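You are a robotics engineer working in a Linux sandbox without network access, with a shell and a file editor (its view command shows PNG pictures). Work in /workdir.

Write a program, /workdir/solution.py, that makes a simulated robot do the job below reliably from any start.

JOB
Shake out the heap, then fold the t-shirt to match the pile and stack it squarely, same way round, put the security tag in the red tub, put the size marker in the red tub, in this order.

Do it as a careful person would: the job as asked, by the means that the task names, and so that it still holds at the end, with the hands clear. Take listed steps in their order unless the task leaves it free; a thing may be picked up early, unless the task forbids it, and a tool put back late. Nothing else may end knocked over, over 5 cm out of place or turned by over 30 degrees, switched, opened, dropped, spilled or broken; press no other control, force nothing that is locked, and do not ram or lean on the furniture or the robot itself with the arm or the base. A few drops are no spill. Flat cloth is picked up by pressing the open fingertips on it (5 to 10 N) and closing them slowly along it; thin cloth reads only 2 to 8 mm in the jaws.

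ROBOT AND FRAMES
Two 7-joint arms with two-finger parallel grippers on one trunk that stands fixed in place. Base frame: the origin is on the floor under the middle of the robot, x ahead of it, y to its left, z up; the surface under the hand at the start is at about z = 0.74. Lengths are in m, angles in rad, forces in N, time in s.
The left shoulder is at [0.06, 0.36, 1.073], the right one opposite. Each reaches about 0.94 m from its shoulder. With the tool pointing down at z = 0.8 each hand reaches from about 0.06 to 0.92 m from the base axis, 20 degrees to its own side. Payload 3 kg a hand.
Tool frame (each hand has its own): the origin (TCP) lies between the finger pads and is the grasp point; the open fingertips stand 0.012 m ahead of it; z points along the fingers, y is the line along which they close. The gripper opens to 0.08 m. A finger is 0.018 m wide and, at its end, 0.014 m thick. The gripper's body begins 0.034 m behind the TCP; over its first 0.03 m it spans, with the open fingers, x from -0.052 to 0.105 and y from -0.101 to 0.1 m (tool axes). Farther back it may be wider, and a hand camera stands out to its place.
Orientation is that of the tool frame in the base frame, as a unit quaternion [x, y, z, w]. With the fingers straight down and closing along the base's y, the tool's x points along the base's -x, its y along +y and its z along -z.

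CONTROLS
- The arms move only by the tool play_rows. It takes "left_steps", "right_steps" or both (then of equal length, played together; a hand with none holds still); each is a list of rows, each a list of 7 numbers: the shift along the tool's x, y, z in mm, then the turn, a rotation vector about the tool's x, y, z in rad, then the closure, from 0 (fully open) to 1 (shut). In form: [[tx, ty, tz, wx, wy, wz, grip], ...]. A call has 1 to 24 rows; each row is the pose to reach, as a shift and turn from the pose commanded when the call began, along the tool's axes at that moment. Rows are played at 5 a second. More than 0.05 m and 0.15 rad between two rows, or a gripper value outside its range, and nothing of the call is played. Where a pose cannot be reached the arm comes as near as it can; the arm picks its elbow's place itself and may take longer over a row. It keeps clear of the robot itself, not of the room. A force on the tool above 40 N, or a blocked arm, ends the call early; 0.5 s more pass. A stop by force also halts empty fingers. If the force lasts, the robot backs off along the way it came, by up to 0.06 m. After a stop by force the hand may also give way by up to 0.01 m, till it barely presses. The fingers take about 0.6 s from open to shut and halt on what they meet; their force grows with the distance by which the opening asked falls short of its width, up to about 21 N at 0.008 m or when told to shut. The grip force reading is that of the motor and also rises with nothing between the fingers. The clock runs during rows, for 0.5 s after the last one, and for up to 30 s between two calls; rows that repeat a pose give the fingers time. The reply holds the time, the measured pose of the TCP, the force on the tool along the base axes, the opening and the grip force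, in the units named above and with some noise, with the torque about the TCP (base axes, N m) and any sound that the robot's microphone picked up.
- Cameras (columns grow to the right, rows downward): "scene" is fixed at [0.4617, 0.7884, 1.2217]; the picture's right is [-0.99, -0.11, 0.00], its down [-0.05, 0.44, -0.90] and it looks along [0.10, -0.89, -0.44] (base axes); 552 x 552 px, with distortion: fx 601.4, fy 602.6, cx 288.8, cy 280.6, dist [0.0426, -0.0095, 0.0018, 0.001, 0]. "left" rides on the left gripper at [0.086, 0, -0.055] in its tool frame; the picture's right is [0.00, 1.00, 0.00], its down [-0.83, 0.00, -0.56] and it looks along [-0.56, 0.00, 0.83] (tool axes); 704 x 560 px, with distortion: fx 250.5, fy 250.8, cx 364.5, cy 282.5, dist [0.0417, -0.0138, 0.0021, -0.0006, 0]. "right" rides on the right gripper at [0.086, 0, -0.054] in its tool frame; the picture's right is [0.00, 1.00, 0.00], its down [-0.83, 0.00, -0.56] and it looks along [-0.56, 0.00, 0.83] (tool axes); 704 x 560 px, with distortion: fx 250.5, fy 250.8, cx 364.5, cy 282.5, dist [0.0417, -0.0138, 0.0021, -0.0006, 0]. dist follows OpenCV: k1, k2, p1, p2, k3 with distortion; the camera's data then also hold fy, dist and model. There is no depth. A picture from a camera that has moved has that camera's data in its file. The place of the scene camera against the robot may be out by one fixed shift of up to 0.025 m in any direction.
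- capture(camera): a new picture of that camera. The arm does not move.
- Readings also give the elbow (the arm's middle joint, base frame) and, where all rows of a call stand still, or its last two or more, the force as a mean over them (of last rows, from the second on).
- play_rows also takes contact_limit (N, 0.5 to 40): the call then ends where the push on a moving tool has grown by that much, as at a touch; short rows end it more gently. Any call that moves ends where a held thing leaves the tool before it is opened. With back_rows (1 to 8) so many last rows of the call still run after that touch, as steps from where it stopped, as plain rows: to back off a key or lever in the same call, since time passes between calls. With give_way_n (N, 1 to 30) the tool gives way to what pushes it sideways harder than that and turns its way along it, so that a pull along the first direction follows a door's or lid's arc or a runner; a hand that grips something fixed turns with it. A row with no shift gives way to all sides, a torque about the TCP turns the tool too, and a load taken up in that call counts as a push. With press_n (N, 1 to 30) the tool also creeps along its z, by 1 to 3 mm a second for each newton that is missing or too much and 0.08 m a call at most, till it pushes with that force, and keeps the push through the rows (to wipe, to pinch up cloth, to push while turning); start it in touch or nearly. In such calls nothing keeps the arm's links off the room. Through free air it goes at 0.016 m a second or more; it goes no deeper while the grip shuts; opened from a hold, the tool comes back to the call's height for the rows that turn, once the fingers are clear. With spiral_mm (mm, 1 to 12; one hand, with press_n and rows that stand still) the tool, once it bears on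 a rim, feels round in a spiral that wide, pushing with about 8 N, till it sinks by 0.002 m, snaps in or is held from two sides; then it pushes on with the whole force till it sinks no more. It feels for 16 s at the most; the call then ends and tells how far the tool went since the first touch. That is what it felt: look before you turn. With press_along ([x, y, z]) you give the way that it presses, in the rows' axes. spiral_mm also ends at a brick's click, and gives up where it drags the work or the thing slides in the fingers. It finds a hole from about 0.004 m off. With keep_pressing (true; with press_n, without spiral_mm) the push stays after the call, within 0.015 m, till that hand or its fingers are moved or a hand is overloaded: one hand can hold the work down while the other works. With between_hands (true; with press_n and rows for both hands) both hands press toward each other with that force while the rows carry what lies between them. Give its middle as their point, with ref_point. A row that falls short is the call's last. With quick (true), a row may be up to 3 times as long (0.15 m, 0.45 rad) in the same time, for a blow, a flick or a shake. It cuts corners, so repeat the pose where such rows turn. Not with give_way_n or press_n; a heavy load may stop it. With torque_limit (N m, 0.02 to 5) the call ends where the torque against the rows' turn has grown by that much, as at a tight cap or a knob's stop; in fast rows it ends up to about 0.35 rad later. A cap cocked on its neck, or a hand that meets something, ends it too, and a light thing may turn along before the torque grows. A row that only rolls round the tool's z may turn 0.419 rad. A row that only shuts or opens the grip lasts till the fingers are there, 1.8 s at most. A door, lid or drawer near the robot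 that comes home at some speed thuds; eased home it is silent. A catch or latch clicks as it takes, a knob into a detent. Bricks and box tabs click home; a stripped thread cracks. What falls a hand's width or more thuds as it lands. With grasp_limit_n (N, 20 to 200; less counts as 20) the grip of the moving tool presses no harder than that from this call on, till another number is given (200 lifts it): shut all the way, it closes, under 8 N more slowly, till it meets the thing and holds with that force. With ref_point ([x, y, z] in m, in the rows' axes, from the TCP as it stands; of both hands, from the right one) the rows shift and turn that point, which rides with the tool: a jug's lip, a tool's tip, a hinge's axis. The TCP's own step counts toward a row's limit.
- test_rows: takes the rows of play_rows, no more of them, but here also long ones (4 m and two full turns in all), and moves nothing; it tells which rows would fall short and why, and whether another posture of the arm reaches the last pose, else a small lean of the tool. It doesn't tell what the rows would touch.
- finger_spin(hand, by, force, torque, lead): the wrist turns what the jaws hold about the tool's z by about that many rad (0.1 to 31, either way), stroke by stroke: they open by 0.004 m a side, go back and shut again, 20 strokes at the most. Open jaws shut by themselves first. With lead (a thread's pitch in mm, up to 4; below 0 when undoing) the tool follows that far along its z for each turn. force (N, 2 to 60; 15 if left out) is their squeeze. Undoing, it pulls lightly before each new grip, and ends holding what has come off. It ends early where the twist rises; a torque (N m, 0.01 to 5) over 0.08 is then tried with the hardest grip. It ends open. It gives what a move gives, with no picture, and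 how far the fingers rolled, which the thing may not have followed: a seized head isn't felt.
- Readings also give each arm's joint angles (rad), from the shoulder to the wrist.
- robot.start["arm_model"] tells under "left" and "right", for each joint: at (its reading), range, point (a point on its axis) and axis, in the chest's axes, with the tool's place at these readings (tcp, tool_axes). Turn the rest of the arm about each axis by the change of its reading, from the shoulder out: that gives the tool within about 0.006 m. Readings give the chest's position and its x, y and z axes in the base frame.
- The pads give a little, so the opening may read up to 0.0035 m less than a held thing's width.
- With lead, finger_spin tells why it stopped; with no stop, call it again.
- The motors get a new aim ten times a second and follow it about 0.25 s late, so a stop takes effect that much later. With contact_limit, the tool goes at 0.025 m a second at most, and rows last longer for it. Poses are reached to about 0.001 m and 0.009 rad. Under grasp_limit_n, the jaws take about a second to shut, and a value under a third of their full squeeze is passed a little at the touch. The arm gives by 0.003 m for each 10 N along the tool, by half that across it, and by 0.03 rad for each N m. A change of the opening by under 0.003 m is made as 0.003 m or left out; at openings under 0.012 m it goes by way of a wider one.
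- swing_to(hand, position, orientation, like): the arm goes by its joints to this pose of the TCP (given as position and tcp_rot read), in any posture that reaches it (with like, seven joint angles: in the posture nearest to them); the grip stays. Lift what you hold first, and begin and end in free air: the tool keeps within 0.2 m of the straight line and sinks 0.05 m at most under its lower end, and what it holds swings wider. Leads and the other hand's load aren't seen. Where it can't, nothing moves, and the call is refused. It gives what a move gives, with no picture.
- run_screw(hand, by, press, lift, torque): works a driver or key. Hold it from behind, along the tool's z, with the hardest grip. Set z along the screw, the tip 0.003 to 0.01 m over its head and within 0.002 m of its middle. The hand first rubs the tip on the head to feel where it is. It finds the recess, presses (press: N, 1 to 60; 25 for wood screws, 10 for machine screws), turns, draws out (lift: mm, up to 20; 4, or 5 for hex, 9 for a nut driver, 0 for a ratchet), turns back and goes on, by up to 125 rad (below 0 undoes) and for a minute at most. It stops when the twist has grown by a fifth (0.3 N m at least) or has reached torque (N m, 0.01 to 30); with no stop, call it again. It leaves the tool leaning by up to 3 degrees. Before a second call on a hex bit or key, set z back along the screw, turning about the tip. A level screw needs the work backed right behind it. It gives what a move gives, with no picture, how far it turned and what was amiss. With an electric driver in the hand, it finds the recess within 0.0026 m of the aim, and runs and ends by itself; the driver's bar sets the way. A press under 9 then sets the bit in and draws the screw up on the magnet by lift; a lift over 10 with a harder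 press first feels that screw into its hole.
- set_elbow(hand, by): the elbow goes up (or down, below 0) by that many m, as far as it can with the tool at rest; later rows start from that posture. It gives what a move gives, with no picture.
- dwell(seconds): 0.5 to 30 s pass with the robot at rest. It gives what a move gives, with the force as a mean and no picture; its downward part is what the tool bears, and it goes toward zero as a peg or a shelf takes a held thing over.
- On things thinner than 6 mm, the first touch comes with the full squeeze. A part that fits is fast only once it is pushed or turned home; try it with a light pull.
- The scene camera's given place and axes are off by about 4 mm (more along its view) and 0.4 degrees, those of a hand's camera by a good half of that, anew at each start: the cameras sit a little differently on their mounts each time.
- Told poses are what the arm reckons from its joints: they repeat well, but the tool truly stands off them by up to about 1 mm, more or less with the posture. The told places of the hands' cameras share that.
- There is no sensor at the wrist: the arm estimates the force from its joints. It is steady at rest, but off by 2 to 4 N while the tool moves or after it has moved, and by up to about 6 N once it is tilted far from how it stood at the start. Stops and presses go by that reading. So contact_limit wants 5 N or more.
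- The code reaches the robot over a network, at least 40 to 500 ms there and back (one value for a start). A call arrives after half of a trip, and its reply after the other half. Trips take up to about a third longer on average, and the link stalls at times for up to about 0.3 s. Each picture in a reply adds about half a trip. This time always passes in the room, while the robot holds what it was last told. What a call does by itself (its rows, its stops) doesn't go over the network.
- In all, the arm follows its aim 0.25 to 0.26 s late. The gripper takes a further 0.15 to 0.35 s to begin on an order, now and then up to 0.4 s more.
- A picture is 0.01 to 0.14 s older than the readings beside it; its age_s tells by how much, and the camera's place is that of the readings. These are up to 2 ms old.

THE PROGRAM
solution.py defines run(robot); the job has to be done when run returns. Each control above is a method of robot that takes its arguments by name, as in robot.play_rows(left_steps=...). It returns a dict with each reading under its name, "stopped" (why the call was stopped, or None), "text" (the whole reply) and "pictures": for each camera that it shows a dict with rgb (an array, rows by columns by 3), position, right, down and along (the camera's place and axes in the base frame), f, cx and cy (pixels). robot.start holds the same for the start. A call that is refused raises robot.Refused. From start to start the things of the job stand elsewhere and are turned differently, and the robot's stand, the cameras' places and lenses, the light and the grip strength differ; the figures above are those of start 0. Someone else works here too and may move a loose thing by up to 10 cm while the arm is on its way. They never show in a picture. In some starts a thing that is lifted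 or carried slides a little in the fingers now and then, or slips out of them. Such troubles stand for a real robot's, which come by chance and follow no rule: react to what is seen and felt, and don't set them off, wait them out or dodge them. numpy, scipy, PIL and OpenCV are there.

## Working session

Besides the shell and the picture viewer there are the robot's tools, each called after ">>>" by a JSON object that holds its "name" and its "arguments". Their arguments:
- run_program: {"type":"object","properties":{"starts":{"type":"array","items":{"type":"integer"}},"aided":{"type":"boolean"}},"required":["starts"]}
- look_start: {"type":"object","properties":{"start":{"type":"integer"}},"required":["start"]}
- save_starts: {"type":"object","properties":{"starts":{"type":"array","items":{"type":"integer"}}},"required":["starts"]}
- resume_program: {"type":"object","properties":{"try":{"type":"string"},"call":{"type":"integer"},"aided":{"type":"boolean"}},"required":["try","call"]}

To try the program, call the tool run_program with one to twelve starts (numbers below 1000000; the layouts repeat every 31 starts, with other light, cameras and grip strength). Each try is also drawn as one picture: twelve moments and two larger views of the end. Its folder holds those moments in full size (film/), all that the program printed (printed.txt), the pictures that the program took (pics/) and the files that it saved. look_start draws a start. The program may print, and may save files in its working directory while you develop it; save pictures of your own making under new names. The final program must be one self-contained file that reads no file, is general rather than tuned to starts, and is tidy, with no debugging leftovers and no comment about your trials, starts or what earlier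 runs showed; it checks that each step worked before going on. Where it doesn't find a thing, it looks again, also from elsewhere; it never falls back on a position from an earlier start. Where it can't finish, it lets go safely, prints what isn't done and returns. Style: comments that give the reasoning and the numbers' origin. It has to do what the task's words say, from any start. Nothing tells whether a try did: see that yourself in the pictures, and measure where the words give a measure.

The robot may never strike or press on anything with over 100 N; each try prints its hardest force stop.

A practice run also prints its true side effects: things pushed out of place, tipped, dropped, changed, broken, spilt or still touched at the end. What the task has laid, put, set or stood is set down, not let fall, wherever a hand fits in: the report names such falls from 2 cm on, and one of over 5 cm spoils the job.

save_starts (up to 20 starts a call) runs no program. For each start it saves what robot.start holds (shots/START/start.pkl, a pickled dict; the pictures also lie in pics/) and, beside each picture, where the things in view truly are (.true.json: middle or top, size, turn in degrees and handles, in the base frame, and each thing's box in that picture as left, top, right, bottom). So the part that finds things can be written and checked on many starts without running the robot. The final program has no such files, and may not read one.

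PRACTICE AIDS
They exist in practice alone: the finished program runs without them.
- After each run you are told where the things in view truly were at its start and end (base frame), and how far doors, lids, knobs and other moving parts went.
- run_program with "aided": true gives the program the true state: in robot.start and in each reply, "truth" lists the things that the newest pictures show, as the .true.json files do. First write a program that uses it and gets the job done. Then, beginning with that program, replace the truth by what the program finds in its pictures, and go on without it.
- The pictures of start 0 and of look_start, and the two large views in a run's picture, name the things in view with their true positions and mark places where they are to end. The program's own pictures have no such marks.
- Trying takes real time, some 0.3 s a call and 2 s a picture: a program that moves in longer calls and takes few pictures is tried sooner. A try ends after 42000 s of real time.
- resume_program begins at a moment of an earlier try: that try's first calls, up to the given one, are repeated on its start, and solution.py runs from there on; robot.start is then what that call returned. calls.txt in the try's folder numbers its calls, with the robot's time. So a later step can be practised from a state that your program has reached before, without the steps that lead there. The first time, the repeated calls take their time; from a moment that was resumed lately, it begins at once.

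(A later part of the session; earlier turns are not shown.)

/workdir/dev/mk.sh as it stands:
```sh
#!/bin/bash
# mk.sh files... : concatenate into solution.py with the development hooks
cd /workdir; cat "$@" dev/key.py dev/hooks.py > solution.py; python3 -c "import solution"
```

```bash
cd /workdir; cat src/a_base.py src/c_job.py
```

```text
import numpy as np
import cv2
from scipy.spatial.transform import Rotation

TABLE_Z = 0.74
NOMINAL_EDGE = 0.42
PILE_TOP = TABLE_Z + 0.042
TUB_RIM = TABLE_Z + 0.045
SHOULDER = {"left": np.array([0.06, 0.36, 1.073]), "right": np.array([0.06, -0.36, 1.073])}
SIDE = {"left": 1, "right": -1}
FINGERS_DOWN = np.diag([-1.0, 1.0, -1.0])
FULL_GAP = 0.08
TAG, MARKER = "security tag", "size marker"
OPEN, SHUT = 0.0, 1.0
UP = np.array([0.0, 0.0, 1.0])


class Mishap(Exception):
    """A step did not work; the text says what was seen or felt."""


def turn(vector):
    return Rotation.from_rotvec(vector).as_matrix()


def heading(angle):
    return np.array([np.cos(angle), np.sin(angle)])


def bearing(vector):
    return np.arctan2(vector[1], vector[0])


def left_of(direction):
    return np.array([-direction[1], direction[0]])


def wrap(angle):
    return (angle + np.pi) % (2 * np.pi) - np.pi


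def length(vector):
    return np.linalg.norm(vector, axis=-1)


def unit(vector):
    return vector / length(vector)


def at(xy, z):
    return np.array([xy[0], xy[1], z])


def opening(gap):
    return 1 - gap / FULL_GAP


def tool(yaw=0.0, lean=0.0):
    return turn([0, 0, yaw]) @ turn([0, -lean, 0]) @ FINGERS_DOWN


def wrist_span(hand, position, rot):
    flange = position - 0.207 * rot[:, 2] - SHOULDER[hand]
    along = flange @ rot[:, 2]
    return np.hypot(length(flange - along * rot[:, 2]) - 0.088, along)


def reaching(hand, position, rot):
    out = unit((position - SHOULDER[hand])[:2])
    for lean in np.arange(0, 1.01, 0.05):
        leaned = turn(lean * np.array([out[1], -out[0], 0])) @ rot
        if wrist_span(hand, position, leaned) < 0.68:
            break
    return leaned


def stretched_right(position, lean=None):
    if lean is None:
        lean = np.interp(position[2], [0.76, 0.8, 1.15], [0.65, 0.7, 1.15])
    return tool(bearing(position[:2] - SHOULDER["right"][:2]) + np.pi, -lean)


def splayed(hand, yaw, pitch):
    side = SIDE[hand]
    return turn([0, 0, yaw]) @ turn([0, -pitch, 0]) @ turn([-0.35 * side, 0, 0]) @ tool(-side * np.pi / 2)


def left_tool(yaw, *places):
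    outward = np.sign(heading(yaw) @ (places[0][:2] - SHOULDER["left"][:2]))
    for lean in (0, 0.12, 0.24, 0.34):
        if max(wrist_span("left", place, tool(yaw, outward * lean)) for place in places) < 0.706:
            break
    return tool(yaw, outward * lean)


def left_yaw(xy, closing, later=0.0):
    middle = bearing(xy - SHOULDER["left"][:2]) - 0.78
    choices = bearing(closing) - np.pi / 2 + np.pi * np.arange(-3, 4)
    return min(choices, key=lambda yaw: max(abs(yaw - middle), abs(yaw + later + 0.7)))


def right_can_turn(position, yaw):
    return abs(wrap(yaw - bearing(position - SHOULDER["right"]) - 0.78)) < 2.5


def hand_outline(position, rot, gap):
    body = [(x, y, z) for x in np.linspace(-0.052, 0.105, 9) for y in np.linspace(-0.1, 0.1, 11) for z in (-0.034, -0.064)]
    fingers = [(x, side * (gap / 2 + thick), z) for x in (-0.009, 0.009) for side in (-1, 1)
               for thick, z in ((0, 0.012), (0.014, 0.012), (0.02, -0.015))]
    return position + np.array(body + fingers) @ rot.T


def clearance(points, obstacles):
    return min(np.maximum(box.outside(points[:, :2]), points[:, 2] - top).min() for box, top in obstacles)


class Arms:
    def __init__(self, robot):
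        self.robot = robot
        self.state = dict(robot.start)
        self.grip = {hand: float(np.clip(opening(self.gap(hand)), 0, 1)) for hand in SHOULDER}

    def position(self, hand):
        return np.array(self.state[hand + "_position"], float)

    def rotation(self, hand):
        return Rotation.from_quat(self.state[hand + "_tcp_rot"]).as_matrix()

    def gap(self, hand):
        return self.state[hand + "_finger_gap"]

    def call(self, control, **arguments):
        try:
            reply = getattr(self.robot, control)(**arguments)
        except self.robot.Refused as refusal:
            raise Mishap(f"{control} was refused: {refusal}")
        self.state.update(reply)
        return reply

    def look(self, camera):
        return self.call("capture", camera=camera)["pictures"][camera]

    def swing(self, hand, position, rot, like):
        self.call("swing_to", hand=hand, position=list(map(float, position)),
                  orientation=list(map(float, Rotation.from_matrix(rot).as_quat())), like=like)

    def subdivided(self, poses, scale):
        last = {hand: (self.position(hand), self.rotation(hand)) for hand in poses}
        tracks = {hand: [] for hand in poses}
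        for row in zip(*poses.values()):
            spins = {h: Rotation.from_matrix(last[h][1].T @ r).as_rotvec() for h, (_, r, _) in zip(poses, row)}
            size = max(max(length(p - last[h][0]) / 0.0495, length(spins[h]) / 0.145)
                       for h, (p, _, _) in zip(poses, row))
            parts = max(1, int(np.ceil(size / scale)))
            for hand, (p, r, g) in zip(poses, row):
                p0, r0 = last[hand]
                tracks[hand] += [(p0 + (p - p0) * k / parts, r0 @ turn(spins[hand] * k / parts), g)
                                 for k in range(1, parts + 1)]
                last[hand] = (p, r)
        return tracks

    def play(self, poses, **options):
        poses = self.subdivided(poses, 3 if options.get("quick") else 1)
        for first in range(0, len(next(iter(poses.values()))), 24):
            parts = {hand: track[first:first + 24] for hand, track in poses.items()}
            steps = {}
            for hand, part in parts.items():
                p0, r0 = self.position(hand), self.rotation(hand)
                steps[hand + "_steps"] = [
                    [*map(float, 1000 * r0.T @ (p - p0)),
                     *map(float, Rotation.from_matrix(r0.T @ r).as_rotvec()), float(g)] for p, r, g in part]
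                self.grip[hand] = part[-1][2]
            stopped = self.call("play_rows", **steps, **options)["stopped"]
            if stopped and "contact_limit" in options:
                return
            if stopped:
                raise Mishap(stopped)
            for hand, part in parts.items():
                p, r, _ = part[-1]
                askew = Rotation.from_matrix(r.T @ self.rotation(hand)).magnitude()
                if "press_n" not in options and (length(p - self.position(hand)) > 0.025 or askew > 0.2):
                    raise Mishap(f"the {hand} hand fell short")

    def move(self, **routes):
        now = {hand: (self.position(hand), self.rotation(hand), self.grip[hand]) for hand in routes}
        tracks = {hand: [] for hand in routes}
        quick = False
        for leg in zip(*routes.values()):
            goals, rows = {}, 1
            for hand, stop in zip(routes, leg):
                p, r, g, pace = (list(stop) + [None] * 4)[:4]
                p0, r0, g0 = now[hand]
                p = p0 if p is None else np.asarray(p, float)
                r = r0 if r is None else r
                pace = pace or 0.045
                quick |= pace > 0.048
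                spin = Rotation.from_matrix(r0.T @ r).as_rotvec()
                goals[hand] = (p, r, g0 if g is None else g, spin)
                rows = max(rows, int(np.ceil(length(p - p0) / pace)),
                           int(np.ceil(length(spin) / max(0.13, 2.9 * pace))))
            for hand, (p, r, g, spin) in goals.items():
                p0, r0, _ = now[hand]
                tracks[hand] += [(p0 + (p - p0) * k / rows, r0 @ turn(spin * k / rows), g)
                                 for k in range(1, rows + 1)]
                now[hand] = (p, r, g)
        self.play(tracks, **({"quick": True} if quick else {}))


HEM_HOLD = 0.296
PACKET_HOLD = 0.12
OVERHANG = 0.045


def swung(point, angle):
    pivot = SHOULDER["right"][:2]
    return pivot + turn(angle * UP)[:2, :2] @ (np.array(point) - pivot)


class Line:
    def __init__(self, far, direction, swing, drift=0.0, skew=0.0):
        self.far = swung(far, swing)
        self.inward = heading(direction + swing)
        self.across = left_of(-self.inward)
        self.drift, self.skew = drift, skew

    def point(self, run, width=0.0):
        between = heading(bearing(self.across) + np.interp(run, (0.22, 0.43), (0, self.skew)))
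        return self.far + run * (self.inward + self.drift * self.across) + width * between


def fit_hem(cloth):
    return Fit(cloth, hem_template, np.arange(-1.0, 0.25, 0.04), 0.03)


class Job:
    def __init__(self, robot):
        self.arms = Arms(robot)
        self.pile = None
        self.left_turn = 0.0
        self.set_edge(NOMINAL_EDGE)

    def set_edge(self, edge):
        self.edge = edge
        swing = -max(edge - NOMINAL_EDGE - 0.005, 0) / 0.72
        self.station = swung([0.445, 0.40], swing)
        self.wide_line = Line([0.665, 0.24], 2.741, swing, drift=0.08)
        self.hem_line = Line([0.70, 0.25], 2.678, swing / 2, skew=0.3)

    # ---- looking ----

    def picture_from(self, position, lean=-0.25):
        here = self.arms.position("left")
        rise = [(at(here, max(here[2], 0.85)),)] * int(here[2] < 0.85)
        self.arms.move(left=rise + [(position, reaching("left", position, tool(0, lean)), OPEN, 0.1)])
        return self.arms.look("left")

    def survey(self, y=0.55):
        return Cloth(self.picture_from(np.array([0.66, y, 1.12])), self.pile, self.edge)

    def locate_pile(self):
        guesses = [self.pile.centre] if self.pile else []
        for guess in guesses + [np.array([0.58, y]) for y in (0.1, 0.25, -0.05)]:
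            for _ in range(2):
                picture = self.picture_from(at(guess + [0.07, 0], 1.07))
                pile = find_pile(picture)
                if pile is None:
                    break
                if length(pile.centre - guess) < 0.04:
                    self.pile = pile
                    log("pile", pile.centre.round(3), round(bearing(pile.along), 3), round(pile.long, 3), round(pile.wide, 3), T_pile())  #dev
                    return picture
                guess = pile.centre
        raise Mishap("the pile was not found")

    def pile_left(self):
        return self.pile.corners()[:, 1].max()

    # ---- single moves ----

    def park_right(self):
        self.arms.swing("right", [0.45, -0.28, 1.05], FINGERS_DOWN, [0, 0, 0, 2.2, 0, 0.95, 0])

    def ready_right(self, angle=0.65):
        position = at(SHOULDER["right"][:2] + 0.66 * heading(angle), 0.99)
        self.arms.swing("right", position, stretched_right(position, 0.6), [angle - 0.1, 0.6, 0, 1.8, -0.3, 0.3, -2.7])

    def pinch(self, hand, xy, rot, gap):
        arms, grip, back = self.arms, opening(gap), -rot[:, 2]
        edge = 0.009 * np.sign(np.round(rot[2, 0], 2)) * rot[:, 0]
        touch = at(xy, TABLE_Z + 0.004) + 0.012 * back + edge
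        arms.move(**{hand: [(touch + 0.1 * back, rot, grip, 0.1), (touch + 0.025 * back,),
                            (touch + 0.007 * back, None, None, 0.012)]})
        here = arms.position(hand)
        arms.play({hand: [(here, rot, grip)] * 3 + [(here, rot, SHUT)]}, press_n=7,
                  press_along=list(map(float, rot.T @ -UP)))
        log("pinch", hand[0], T_what(xy), f"g{arms.gap(hand) * 1000:.1f}")  #dev
        if DRY: return True  #dev
        return 0.001 < arms.gap(hand) < 0.02

    def pinch_left(self, xy, closing, gap=0.04, later=0.0, travel=(0, 0)):
        yaw = left_yaw(xy, closing, later)
        self.left_turn = yaw + later
        return self.pinch("left", xy, left_tool(yaw, at(xy, 0.755), at(xy + travel, 0.768)), gap)

    def right_can_pinch(self, xy):
        body = xy + np.array([[0.072, -0.08], [0.0, -0.045]])
        return (0.79 < length(xy - SHOULDER["right"][:2]) < 0.866 and length(xy - self.station) < 0.12
                and xy[0] > self.edge + 0.008 and self.pile.outside(body).min() > 0.012)

    def pinch_right(self, xy, gap):
        lean = np.interp(length(xy - SHOULDER["right"][:2]), (0.8, 0.86), (0.3, 0.6))
        return self.pinch("right", xy, stretched_right(at(xy, 0), lean), gap)

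    def stroke(self, xy, shift, spin=0.0, gap=0.03, closing=None, floor=TABLE_Z):
        arms, grip = self.arms, opening(gap)
        yaw = left_yaw(xy, left_of(shift) if closing is None else closing, spin)
        rot = left_tool(yaw, at(xy, 0.755), at(xy + shift, 0.755))
        arms.move(left=[(at(xy, 0.85), rot, grip, 0.1), (at(xy, floor + 0.035),),
                        (at(xy, floor + 0.019), None, None, 0.012)])
        z = arms.position("left")[2]
        shares = [0] * 3 + list(np.linspace(0, 1, int(max(length(shift) / 0.015, abs(spin) / 0.05)) + 2)) + [1]
        arms.play({"left": [(at(xy + k * shift, z), turn(k * spin * UP) @ rot, grip) for k in shares]},
                  press_n=7, press_along=list(map(float, rot.T @ -UP)))
        log("stroke", xy.round(2), shift.round(2), round(spin, 2))  #dev

    def pinch_outline(self, choose, cloth=None, hold=None):
        """Pinch, with the left hand, the point of the outline that `choose` picks."""
        for attempt in range(4):
            cloth = cloth or self.survey()
            point = choose(cloth)
            inward = cloth.inward(point)
            if point[0] < self.edge + 0.004 and attempt < 2:
                on_table = cloth.points[cloth.points[:, 0] > self.edge + 0.03]
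                if len(on_table):
                    self.stroke(on_table[length(on_table - point).argmin()], np.array([0.08, 0.0]))
                    cloth = None
                    continue
            if length(point - self.arms.position("right")[:2]) < 0.2:
                raise Mishap("the place to pinch is too near the other hand")
            later = 0.0
            if hold is not None:
                later = wrap(bearing(hold) - bearing(point - self.arms.position("right")[:2]))
            if self.pinch_left(point + (0.014 + 0.004 * attempt) * inward, inward, later=later):
                return point
            self.arms.move(left=[(None, None, 0.4)])
            cloth = None
        raise Mishap("the cloth could not be pinched")

    def shake(self, xy, drop):
        top = at(xy, TABLE_Z + drop + 0.04)
        rot = reaching("left", top + 0.02 * UP, tool(-0.6))
        here = self.arms.position("left")
        self.arms.move(left=[(at(here, max(here[2], 0.9)), None, None, 0.05), (top, rot, None, 0.08)])
        self.arms.play({"left": [(top + dz * UP, rot, SHUT) for dz in (-0.1, -0.1, 0.02, 0.02, -0.1, -0.1, 0, 0, 0, 0)]},
                       quick=True)
        self.check_hold("left")

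    def check_hold(self, *hands):
        if DRY: return  #dev
        for hand in hands:
            if self.arms.gap(hand) < 0.0008:
                raise Mishap(f"the shirt slipped from the {hand} hand")

    def shake_and_trail(self, drop):
        start = np.array([0.56, min(self.pile_left() + 0.06, 0.3)])
        way = unit(np.array([0.1, 1.0]))
        self.shake(start, drop)
        end = at(start + (drop + 0.07) * way, 0.77)
        self.arms.move(left=[(at(start + 0.11 * way, TABLE_Z + drop - 0.02),),
< truncated lines 370-492 >
...t(length(cloth.outline - held) - 0.1 * cloth.cover
                                                    - (cloth.outline[:, 1] < 0.45)), None, self.hem_line.across)

    def open_out(self):
        line = self.wide_line
        for _ in range(4):
            T_cap()  #dev
            self.pinch_diagonal()
            for second_lay in (False, True):
                width = self.lay_wide()
                cloth = self.survey()
                across, depth = (cloth.points - line.far) @ line.across, (cloth.points - line.far) @ line.inward
                right, left = (depth[abs(across - a) < 0.03].max(initial=0) for a in (0.08, width - 0.08))
                misfit = fit_hem(cloth).misfit
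                log("wide area", round(cloth.area, 3), "depths", round(right, 2), round(left, 2), "hem", round(misfit, 3))  #dev
                if misfit < 0.023 and min(right, left) > 0.15:
                    return self.drop_right()
                if second_lay or right > left + 0.025:
                    break
                self.pinch_outline(lambda cloth: cloth.corner(line.inward + 0.9 * line.across), cloth, self.hem_line.across)
            self.drop_right()
            self.park_right()
            self.pinch_outline(lambda cloth: cloth.corner(line.inward - 0.5 * line.across))
        raise Mishap("the shirt did not open out")

    def take_hem(self):
        for _ in range(6):
            cloth = self.survey()
            fit = fit_hem(cloth)
            right, left = (cloth.corner(side * fit.side - fit.up, fit.point(0, 0.15 * side)) for side in (-1, 1))
            log("hem", round(fit.misfit, 3), right.round(3), left.round(3))  #dev
            if fit.misfit > 0.06:
                raise Mishap("the hem does not lie free")
            across = unit(left - right)
            up = -left_of(across)
            spot = right + 0.013 * up + 0.012 * across
            shift = self.station - spot
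            if self.right_can_pinch(spot):
                if self.pinch_right(spot, 0.036):
                    break
                self.release(right=np.zeros(2))
                self.ready_right()
            elif shift @ across > 0.015 and spot[0] > self.edge + 0.008:
                self.stroke(left + 0.025 * (up - across), (shift @ across + 0.005) * across)
            elif shift @ up > 0:
                self.stroke(right + 0.07 * up + 0.03 * across, shift + 0.01 * up)
            else:
                self.stroke(right + 0.025 * (up + across), shift)
        else:
            raise Mishap("the right hem corner could not be pinched")
        later = wrap(bearing(self.hem_line.across) - bearing(across))
        for inset in (0.013, 0.02):
            if self.pinch_left(left + inset * up - 0.012 * across, up, 0.036, later):
                return
            self.release(left=np.zeros(2))
        raise Mishap("the left hem corner could not be pinched")

    def front_is_up(self, fit):
        neck = fit.point(0.395)
        front, back = neck_seams(self.picture_from(at(neck + [0.04, 0], 0.92)), neck, fit.up)
        log("seams", round(front, 3), round(back, 3), T_face())  #dev
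        return front > 0.04

    # ---- step 2: fold ----

    def fitted(self):
        cloth = self.survey(0.5)
        fit = Fit(cloth, shirt_template, np.pi + np.arange(-0.7, 0.4, 0.025), 0.22)
        log("fit", round(fit.misfit, 3), fit.point(0.415).round(3), round(wrap(bearing(fit.up) - np.pi), 2), "area", round(cloth.area, 3))  #dev
        if fit.misfit > 0.27:
            raise Mishap("the shirt does not lie flat")
        return cloth, fit

    def draw_onto_table(self):
        turned = 0
        for _ in range(4):
            cloth, fit = self.fitted()
            overhang = (self.edge + NOMINAL_EDGE) / 2 - min(fit.point(0.393, 0.133)[0], fit.point(0.415)[0])
            crowding = 0.03 - min(self.pile.outside(fit.point(*corner)) for corner in ((0.24, 0.193), (0.333, 0.24)))
            if overhang > 0.005 + 0.01 * turned:
                spin = min((overhang + 0.008) / 0.28, 0.22)
                self.stroke(fit.point(0.04, -0.03), -spin * (0.33 * fit.side + 0.15 * fit.up), spin, FULL_GAP, fit.side)
                turned += 1
            elif crowding > 0.008:
                self.stroke(fit.point(0.29, -0.13), np.array([0.01, crowding + 0.005]), 0, FULL_GAP, fit.up)
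            else:
                break
        else:
            cloth, fit = self.fitted()
        if fit.misfit > 0.16:
            raise Mishap("the shirt does not lie flat")
        return cloth, fit

    def carry_over(self, travel, height, low):
        start = self.arms.position("left")
        angles = np.linspace(0, np.pi, max(7, int(length(travel) / 0.018)))[1:]
        self.arms.move(left=[(at(start[:2] + travel * (1 - np.cos(a)) / 2,
                                 np.interp(a, (0, np.pi), (start[2], low)) + height * np.sin(a)),) for a in angles])
        self.check_hold("left")

    def carry_edge(self, edge, out, travel, height, low=0.768):
        for inset in (0.01, 0.016, 0.022):
            if self.pinch_left(edge - inset * out, out, 0.03, travel=travel):
                break
            self.release(left=np.zeros(2))
        else:
            raise Mishap("an edge could not be pinched")
        self.carry_over(travel, height, low)
        self.release(left=min(0.045, 0.4 * length(travel) + 0.01) * unit(travel))

    def pull_sleeves_out(self, cloth, fit):
        for sign in (1, -1):
            up, side = fit.local(cloth.outline)
            shoulder = (sign * side)[abs(up - 0.36) < 0.005].max(initial=0)
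            tip = cloth.best(np.where(up > 0.15, sign * side, 0))
            log("shoulder", sign, round(shoulder, 3), np.round(fit.local(tip), 2))  #dev
            if 0.1 < shoulder < 0.16 and sign * fit.local(tip)[1] > 0.18:
                self.carry_edge(tip, -cloth.inward(tip), fit.point(0.335, sign * 0.235) - tip, 0.015)
                cloth, fit = self.fitted()
        return cloth, fit

    def fold_sides(self, cloth, fit):
        half, hem_middle = STRIP_HALF, 0.0
        for sign, low in ((1, 0.768), (-1, 0.779)):
            out = sign * fit.side
            up, side = fit.local(cloth.points)
            cuff = cloth.points[np.argmax(np.where((up > 0.275) & (up < 0.32), sign * side, 0))]
            depth = sign * fit.local(cuff)[1] - half
            if depth < 0.045:
                raise Mishap("a sleeve is not where it should be")
            self.carry_edge(cuff, out, 0.1 * depth * fit.up - (2 * depth - 0.055) * out, 0.55 * depth - 0.006, low)
            cloth = self.survey(0.5)
            up, side = fit.local(cloth.outline)
            corner = cloth.best(np.where(up < 0.12, sign * side - 0.3 * up, -1))
            if sign * (fit.local(corner)[1] - hem_middle) > STRIP_HALF + 0.028:
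                log("corner", np.round(fit.local(corner), 3))  #dev
                self.carry_edge(corner, unit(out - 0.4 * fit.up), fit.point(0.005, hem_middle + sign * 0.058) - corner, 0.04)
                cloth = self.survey(0.5)
                up, side = fit.local(cloth.outline)
            log("profile", sign, round(depth, 3), [int(1000 * (sign * side)[abs(up - h) < 0.015].max(initial=-0.1)) for h in (0.03, 0.1, 0.2, 0.28, 0.33, 0.38)])  #dev
            edge = (sign * side)[(up > 0.25) & (up < 0.38)].max(initial=0)
            if edge > 0.14:
                raise Mishap("a sleeve did not fold in")
            half = np.clip(2 * STRIP_HALF + 0.002 - edge, 0.06, 0.1)
            hem_middle = side[up < 0.08].max(initial=0) - STRIP_HALF
        return cloth

    def fold_hem_up(self, cloth):
        fit = Fit(cloth, strip_template, np.pi + np.arange(-0.7, 0.5, 0.03), 0.35)
        up, side = fit.local(cloth.points)
        end = up < up.min() + 0.05
        middle = (side[end].min() + side[end].max()) / 2
        hem = up[abs(side - middle) < 0.05].min()
        spot, goal = fit.point(hem + 0.016, middle), fit.point(0.398)
        log("strip", round(fit.misfit, 3), "w", [int(1000 * np.ptp(side[abs(up - h) < 0.01])) for h in (hem + 0.03, 0.2, 0.3, 0.36)], "hem", round(hem, 3), round(middle, 3), "r", round(length(spot - SHOULDER["left"][:2]), 3))  #dev
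        way = unit(goal - spot)
        for deeper in (0, 0.01):
            if self.pinch_left(spot + deeper * way, way):
                break
            self.release(left=np.zeros(2))
        else:
            raise Mishap("the hem could not be pinched")
        self.carry_over(goal - spot, 0.13, 0.78)
        self.release(left=0.04 * way)

    # ---- step 3: stack ----

    def push_to_edge(self):
        goal_y, size = max(0.455, self.pile_left() + 0.125), None
        for _ in range(6):
            picture = self.picture_from(np.array([self.edge + 0.14, goal_y, 1.03]))
            self.set_edge(find_edge(picture))
            cloth = Cloth(picture, self.pile, self.edge, TABLE_Z + 0.012)
            fit = Fit(cloth, packet_template, np.pi + np.arange(-0.7, 0.5, 0.02), PACKET_LENGTH / 2)
            up, side = fit.local(cloth.points)
            held = abs(abs(side) - PACKET_HOLD / 2) < 0.015
            if fit.misfit > 0.15 or not held.any():
                raise Mishap("the folds have come undone")
            fold, top = np.percentile(up[held], (1, 99))
            size = size or top - fold
            end, skew = fit.point(fold + size), wrap(bearing(fit.up) - np.pi)
            goal = np.array([self.edge - OVERHANG, goal_y])
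            log("packet", round(fit.misfit, 3), "skew", round(skew, 2), "size", round(top - fold, 3), round(np.ptp(side), 3), "off", (end - goal).round(3), "edge", round(self.edge, 3))  #dev
            if abs(skew) < 0.07 and abs(end[0] - goal[0]) < 0.008 and abs(end[1] - goal[1]) < 0.015:
                return end, skew
            contact = end - 0.115 * fit.up
            self.stroke(contact, goal + [0.115, 0] - contact, -skew, FULL_GAP, fit.side, TABLE_Z + 0.008)
        raise Mishap("the folded shirt could not be slid to the table's edge")

    def packet_pose(self, hand, xy, z, yaw=0.0, pitch=0.0, apart=PACKET_HOLD):
        return at(xy + SIDE[hand] * apart / 2 * left_of(heading(yaw)), z), splayed(hand, yaw, pitch)

    def carry_packet(self, grip, *stops):
        self.arms.move(**{hand: [(*self.packet_pose(hand, *stop[:4]), grip, stop[4]) for stop in stops] for hand in SIDE})

    def take_packet(self, end):
        arms = self.arms

        def at_edge(inward, z, pace=0.012):
            return np.array([self.edge + inward, end[1]]), z, 0.0, 1.0, pace

        arms.move(left=[([0.55, 0.6, 1.05], tool(-0.8), OPEN, 0.1)])
        for hand, apart, like in (("right", 0.2, [1.75, 1.1, -0.7, 1.4, -0.8, 0.2, 0.65]),
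                                  ("left", 0.24, [-2.15, 1.25, 0.85, 2.65, -0.3, -0.1, -3.0])):
            arms.swing(hand, *self.packet_pose(hand, *at_edge(-0.05, 0.86)[:4], apart), like)
        self.carry_packet(OPEN, at_edge(-0.052, 0.8, 0.03), at_edge(-0.046, 0.764, 0.02))
        arms.look("left")  #dev
        self.carry_packet(OPEN, at_edge(-0.028, 0.752), at_edge(-0.015, 0.753), at_edge(0.001, 0.765), at_edge(0.001, 0.783))
        arms.look("left")  #dev
        arms.move(**{hand: [(None, None, SHUT)] for hand in SIDE})
        log("packet gaps", arms.gap("left"), arms.gap("right"))  #dev
        self.check_hold("left", "right")

    def lay_on_pile(self, end, skew):
        arms, pile = self.arms, self.pile
        start = np.array([self.edge, end[1]])

        def over_pile(along, above, pace=0.02):
            return pile.centre + along * pile.along, PILE_TOP + above, bearing(pile.along) - skew, 0.0, pace

        self.carry_packet(SHUT, (start + [0.02, -0.01], 0.86, 0.0, 0.65, 0.02), (start + [0.04, -0.04], 0.95, 0.0, 0.3, 0.02),
                          (start + [0.04, -0.08], 1.03, 0.0, 0.1, 0.03), *[over_pile(-0.1, 0.245, 0.03)] * 5)
        self.check_hold("left", "right")
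        T_snap(arms, "hang")  #dev
        self.carry_packet(SHUT, over_pile(-0.1, 0.21), over_pile(-0.07, 0.18), over_pile(-0.01, 0.128), over_pile(0.04, 0.078),
                          over_pile(0.065, 0.04), over_pile(0.065, 0.04))
        T_snap(arms, "laid")  #dev
        self.carry_packet(opening(0.036), over_pile(0.065, 0.04))
        self.carry_packet(opening(0.036), over_pile(0.125, 0.04, 0.012), over_pile(0.125, 0.13, 0.04))
        arms.move(right=[(arms.position("right") + [-0.08, -0.12, 0.06],)])
        self.park_right()
        self.home_left()

    def home_left(self):
        self.arms.swing("left", [0.66, 0.4, 1.12], tool(0, -0.25), [-0.05, 0.4, 0, 1.4, 0, 1.6, -0.05])

    def let_go(self):
        arms = self.arms
        holding = [hand for hand in SHOULDER if arms.grip[hand] > 0.9 and arms.gap(hand) > 0.0008]
        if len(holding) == 2:
            arms.move(right=[(None, None, 0.3)])
        for hand in SHOULDER:
            if hand not in holding[:1]:
                arms.move(**{hand: [(None, None, 0.3), (at(arms.position(hand), max(arms.position(hand)[2], 0.93)),)]})
        if holding == ["right"]:
            arms.move(left=[([0.6, 0.75, 1.1], tool(-0.6), None, 0.08)])
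            for position in (at(arms.position("right"), 1.2), [0.5, 0.43, 1.2], [0.5, 0.43, 1.0], [0.55, 0.36, 0.83]):
                self.move_right(position, 0.045)
            self.release(right=np.zeros(2))
        self.park_right()
        if "left" in holding:
            self.shake_and_trail(0.5)
        self.home_left()

    def lay_face_down(self, released):
        self.pinch_outline(lambda cloth: cloth.best(-cloth.cover - (length(cloth.outline - released) < 0.1)))
        for _ in range(3):
            self.open_out()
            self.take_hem()
            self.lay_by_hem()
            cloth, fit = self.draw_onto_table()
            if not self.front_is_up(fit) or ANYFACE and not (VARIANT(self) and T_now() < 140):
                return self.pull_sleeves_out(cloth, fit)
            self.pinch_outline(lambda cloth: cloth.corner(0.3 * fit.up - fit.side), cloth)
        raise Mishap("the shirt does not come to lie on its front")

    def fold_and_stack(self):
        for attempt in range(ATTEMPTS):
            try:
                released = np.zeros(2)
                if attempt == 0:
                    self.lift_heap()
                    released = self.shake_and_trail(0.36)
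                cloth = self.fold_sides(*self.lay_face_down(released))
                self.fold_hem_up(cloth)
                self.locate_pile()
                end, skew = self.push_to_edge()
                self.take_packet(end)
                self.lay_on_pile(end, skew)
                self.picture_from(at(self.pile.centre + [0.07, 0], 1.07))
                self.arms.move(left=[([0.6, 0.6, 1.15],)])  #dev
                T_snap(self.arms, "end")  #dev
                return True
            except Mishap as mishap:
                log("MISHAP", mishap)  #dev
                if attempt + 1 == ATTEMPTS: return False  #dev
                self.let_go()
        return False
```

```bash
cd /workdir; sed -n 160,292p src/c_job.py; cat src/z_dev.py mk.sh
```

```text
        self.shake(start, drop)
        end = at(start + (drop + 0.07) * way, 0.77)
        self.arms.move(left=[(at(start + 0.11 * way, TABLE_Z + drop - 0.02),),
                             (end - at(0.03 * way, 0), reaching("left", end, tool(-0.6)), None, 0.06), (end,),
                             (None, None, 0.35)])
        return end[:2]

    def hand_over(self):
        arms = self.arms
        meet = np.array([0.55, 0.36, 0.975])
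        out = unit(meet[:2] - SHOULDER["right"][:2])
        giving, taking = tool(bearing(out) - np.pi, 0.9), stretched_right(meet, 1.1)
        grasp = meet + 0.018 * giving[:, 2] - 0.016 * UP + 0.004 * taking[:, 2]
        back = -at(out, 0)
        arms.move(left=[(meet, giving, None, 0.05), (None,)],
                  right=[(grasp + 0.2 * back + 0.03 * UP, taking, 0.2, 0.05), (grasp + 0.1 * back, None, None, 0.1)])
        arms.move(right=[(grasp + 0.04 * back,), (grasp, None, None, 0.02), (None, None, SHUT)])
        log("handover", f"g{arms.gap('right') * 1000:.1f}")  #dev
        self.check_hold("right")
        arms.move(left=[(None, None, 0.4)])
        arms.move(left=[(meet - 0.07 * giving[:, 2],), ([0.63, 0.56, 1.1], tool(-1.0), OPEN, 0.1)])

    def move_right(self, position, pace=0.03):
        position = np.array(position)
        self.arms.move(right=[(position, stretched_right(position), None, pace)])

    # ---- the shirt between both hands ----

    def pair_pose(self, line, run, z, width):
        right, left = at(line.point(run), z), at(line.point(run, width), z)
        return (right, stretched_right(right), SHUT), (left, reaching("left", left, tool(self.left_turn)), SHUT)

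    def pair_to(self, line, width, *stops, pace=0.045):
        poses = [self.pair_pose(line, run, z, width) for run, z in stops]
        self.arms.move(right=[(*right, pace) for right, _ in poses], left=[(*left, pace) for _, left in poses])

    def lift_pair(self, width):
        arms = self.arms
        right, left = self.pair_pose(self.hem_line, 0.22, 1.19, width)
        lifted = {hand: at(arms.position(hand), max(arms.position(hand)[2], 0.88)) for hand in SHOULDER}
        arms.move(right=[(lifted["right"], None, None, 0.06), (*right, 0.06)],
                  left=[(lifted["left"], None, None, 0.06), (*left, 0.06)])
        self.check_hold("left", "right")

    def pull_taut(self):
        """Lift the shirt by both hands and part them till it is taut. Returns the width to hold it at."""
        arms = self.arms
        apart = lambda: length(arms.position("left") - arms.position("right"))
        start = np.clip(apart() - 0.04, 0.22, 0.35)
        self.lift_pair(start)
        if DRY: return 0.41  #dev
        widths = np.arange(start + 0.006, 0.42, 0.006)
        arms.play({"left": [self.pair_pose(self.hem_line, 0.22, 1.19, w)[1] for w in widths]}, contact_limit=5)
        log("taut", round(start, 2), round(apart(), 3), "stop" * bool(arms.state["stopped"]))  #dev
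        self.check_hold("left", "right")
        return max(0.22, apart() - (0.03 if arms.state["stopped"] else 0.005))

    def lay(self, line, width, runs, heights):
        shares = np.linspace(0, 1, 14)[1:]
        self.pair_to(line, width, *[(np.interp(k, (0, 1), runs), np.interp(k ** 1.25, (0, 1), heights)) for k in shares],
                     pace=0.048)

    def release(self, **wipes):
        arms = self.arms
        arms.move(**{hand: [(None, None, 0.72)] for hand in wipes})
        ends = {hand: arms.position(hand) + at(wipe, 0) for hand, wipe in wipes.items()}
        arms.move(**{hand: [(end, None, None, 0.012), (end - 0.09 * arms.rotation(hand)[:, 2],)]
                     for hand, end in ends.items()})

    def put_down_left(self, wipe):
        here = self.arms.position("left")
        rot = reaching("left", at(here, 0.77), tool(self.left_turn))
        self.arms.move(left=[(at(here, 0.768 + 0.1 * np.hypot(*rot[:2, 2])), rot, None, 0.03)])
        self.release(left=wipe)

    def drop_right(self):
        arms = self.arms
        arms.move(right=[(None, None, 0.4)])
        here = arms.position("right")
        back = here - 0.05 * arms.rotation("right")[:, 2]
        clear = at(here[:2] - 0.13 * unit((here - SHOULDER["right"])[:2]), 0.95)
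        arms.move(right=[(back, None, None, 0.03), (clear, stretched_right(clear, 0.25), None, 0.07)])
        self.ready_right()

    def lay_by_hem(self):
        line, width = self.hem_line, HEM_HOLD
        self.lift_pair(width)
        self.pair_to(line, width, *[(0.44, 1.19)] * 4, (0.43, 1.05))
        self.lay(line, width, (0.43, 0.012), (1.05, 0.802))
        self.check_hold("left", "right")
        lowest = 0.78 if self.pile_left() < 0.22 else 0.802
        right, _ = self.pair_pose(line, 0.012, lowest, width)
        _, left = self.pair_pose(line, 0.0, 0.768, width)
        self.arms.move(right=[(*right, 0.02)], left=[(*left, 0.02)])
        self.release(left=-0.025 * line.inward, right=0.025 * heading(-0.9))
        self.move_right([0.55, 0.05, 0.98], 0.07)
        self.park_right()

    def lay_wide(self):
        line, width = self.wide_line, self.pull_taut()
        self.pair_to(line, width, (0.34, 1.19), (0.34, 1.19), (0.34, 1.19), (0.33, 1.10))
        self.lay(line, width, (0.33, 0.0), (1.10, 0.83))
        self.put_down_left(0.02 * line.across)
        return width

    # ---- step 1: shake out and open out ----

    def lift_heap(self):
        for z in (0.812, 0.79, 0.77):
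            picture = self.picture_from(np.array([0.72, self.pile.centre[1] + 0.3, 1.1]))
            centre = Cloth(picture, self.pile, self.edge, 0.785).points.mean(0)
            log("heap", centre.round(3), T_shirt())  #dev
            self.arms.move(left=[(at(centre, 0.9), reaching("left", at(centre, 0.9), tool()), 0.3, 0.1),
                                 (at(centre, z), None, None, 0.03), (None, None, SHUT)])
            if self.arms.gap("left") > 0.001:
                return
            self.arms.move(left=[(None, None, 0.3)])
        raise Mishap("the heap could not be gripped")

    def pinch_diagonal(self):
        self.shake(np.array([0.62, 0.7]), 0.5)
        self.ready_right(1.0)
        self.hand_over()
        self.move_right([0.54, 0.28, 0.93])
        held = self.arms.position("right")[:2]
        self.pinch_outline(lambda cloth: cloth.best(length(cloth.outline - held) - 0.1 * cloth.cover
                                                    - (cloth.outline[:, 1] < 0.45)), None, self.hem_line.across)

    def open_out(self):
        line = self.wide_line
        for _ in range(4):
            T_cap()  #dev
            self.pinch_diagonal()


# ---- development hooks (not part of the final program) ----
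import pickle as _pk, time as _tm, builtins as _bi
PILES={0: [0.577, 0.088], 1: [0.571, 0.076], 2: [0.576, 0.022], 3: [0.576, 0.174], 4: [0.567, 0.143], 5: [0.583, 0.071], 6: [0.582, 0.057], 7: [0.571, 0.037], 8: [0.588, 0.135], 9: [0.578, 0.186], 10: [0.557, 0.06], 11: [0.579, 0.122], 12: [0.569, 0.121], 13: [0.583, -0.065], 14: [0.582, -0.05], 15: [0.57, 0.149], 16: [0.571, 0.157], 17: [0.594, 0.162], 18: [0.586, 0.181], 19: [0.582, 0.079], 20: [0.587, 0.129], 21: [0.571, 0.152], 22: [0.58, 0.161], 23: [0.617, 0.004], 24: [0.562, 0.152], 25: [0.578, 0.12], 26: [0.58, 0.041], 27: [0.575, 0.213], 28: [0.577, 0.066], 29: [0.577, 0.168], 30: [0.563, 0.09]}
_T0=_tm.time(); _NOW={'t':0.0,'n':0,'truth':None,'shirt':None,'pile':None}
def log(*a):
    with open('log.txt','a') as f: _bi.print(f"[{_NOW['t']:6.1f}s c{_NOW['n']} r{_tm.time()-_T0:.0f}]",*a,file=f)
def _thing(name):
    t=[t for t in (_NOW['truth'] or []) if t['name']==name and 'centre' in t]
    return max(t,key=lambda t:t['centre'][2]) if t else None
def T_pile():
    t=_thing('folded blue t-shirt'); return t and (t['centre'][:2],round(np.radians(t['yaw']+90),3))
def T_thing(n): t=_thing(n); return t and (t["centre"],t.get("yaw"))
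def T_shirt(): return _NOW['shirt'] and _NOW['shirt']['centre']
def _C(): t=_NOW['shirt']; return np.array(t['own_corners']+[t['neck']])[:,:2]
def T_what(p):
    if not _NOW['shirt']: return '?'
    D=length(_C()-p); o=np.argsort(D)
    return '/'.join(f"{['h0','h1','s2','s3','n'][k]}:{int(D[k]*100)}" for k in o[:3] if k==o[0] or D[k]<0.08)
def T_face():
    if not _NOW['shirt']: return '?'
    C=_C(); v=C[4]-C[:2].mean(0); return ('h0-left' if left_of(v)@(C[0]-C[1])>0 else 'h0-right')+f" neck {C[4]}"
def VARIANT(job): return VARS.get(_NOW.get('start'),0)
def T_now(): return _NOW["t"]
def T_cap():
    if _NOW['t']>CAP: raise RuntimeError('cap')
def T_snap(arms,txt):
    arms.look('scene'); t=_thing('blue t-shirt'); log(txt,t and {k:t[k] for k in (('own_corners','neck','corners','top_z') if txt=='end' else ('own_corners',))})
def _which(start):
    t=[t for t in start.get('truth') or [] if t['name']=='folded blue t-shirt']
    if not t: return None
    c=max(t,key=lambda t:t['centre'][2])['centre'][:2]
    return min(PILES,key=lambda k:length(np.array(PILES[k])-c))
class _Spy:
    def __init__(s,robot): s._r=robot; s.start=robot.start; s.Refused=robot.Refused; s._k=0; _NOW['start']=_which(robot.start); _NOW['truth']=robot.start.get('truth'); _NOW['shirt']=_thing('blue t-shirt')
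    def __getattr__(s,name):
        fn=getattr(s._r,name)
        def call(**kw):
            r=fn(**kw); _NOW['t']=r.get('time',_NOW['t']); _NOW['n']+=1
            if name=='capture':
                s._k+=1; cam=kw['camera']; _NOW['truth']=r.get('truth'); t=_thing('blue t-shirt'); _NOW['shirt']=t or _NOW['shirt']
                _pk.dump(dict(r['pictures'][cam],truth=r.get('truth'),state={k:v for k,v in r.items() if k not in('pictures','truth','text')}),open(f'p{s._k:02d}_{cam}.pkl','wb'))
                log('picture',s._k,cam,*([f"open {t['lies_open']} top {t['top_z']}"] if t else []))
            elif name in('play_rows','swing_to'):
                o={k:v for k,v in kw.items() if not k.endswith('_steps') and k not in('press_along','orientation','like','position')}
                with open('moves.txt','a') as f:
                    _bi.print(_NOW['n'],r['time'],o,*[f"| {h[0]} n{len(kw.get(h+'_steps',''))} {r[h+'_position']} gap {r[h+'_finger_gap']} F {r[h+'_contact_force']} q {r[h+'_joint angles']}" for h in('left','right') if h+'_steps' in kw or kw.get('hand')==h],file=f)
                    extra=[l for l in r['text'].split('\n') if not l.startswith(('left_','right_','time','chest')) and 'allow a turn' not in l]
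                    if extra: _bi.print('     ',extra,file=f)
                if r['stopped']: log('STOP',r['stopped'][:110])
            return r
        return call
_run=run
def run(robot):
    import traceback
    open('t0.txt','w').write(_tm.ctime())
    try: _run(_Spy(robot))
    except Exception: log(traceback.format_exc()); _bi.print('EXC',traceback.format_exc()[-250:])
#!/bin/bash
# mk.sh [extra files] : development build
cd /workdir; (cat src/a_base.py src/b_vision.py src/c_job.py; [ -f src/d_small.py ] && cat src/d_small.py; echo; echo "DRY=False; ATTEMPTS=${ATTEMPTS:-2}; CAP=${CAP:-9999}; ANYFACE=${ANYFACE:-False}; VARS=dict(${VARS:-[]})"; cat /dev/null "$@" src/z_dev.py) > solution.py; python3 -c "import solution"
```

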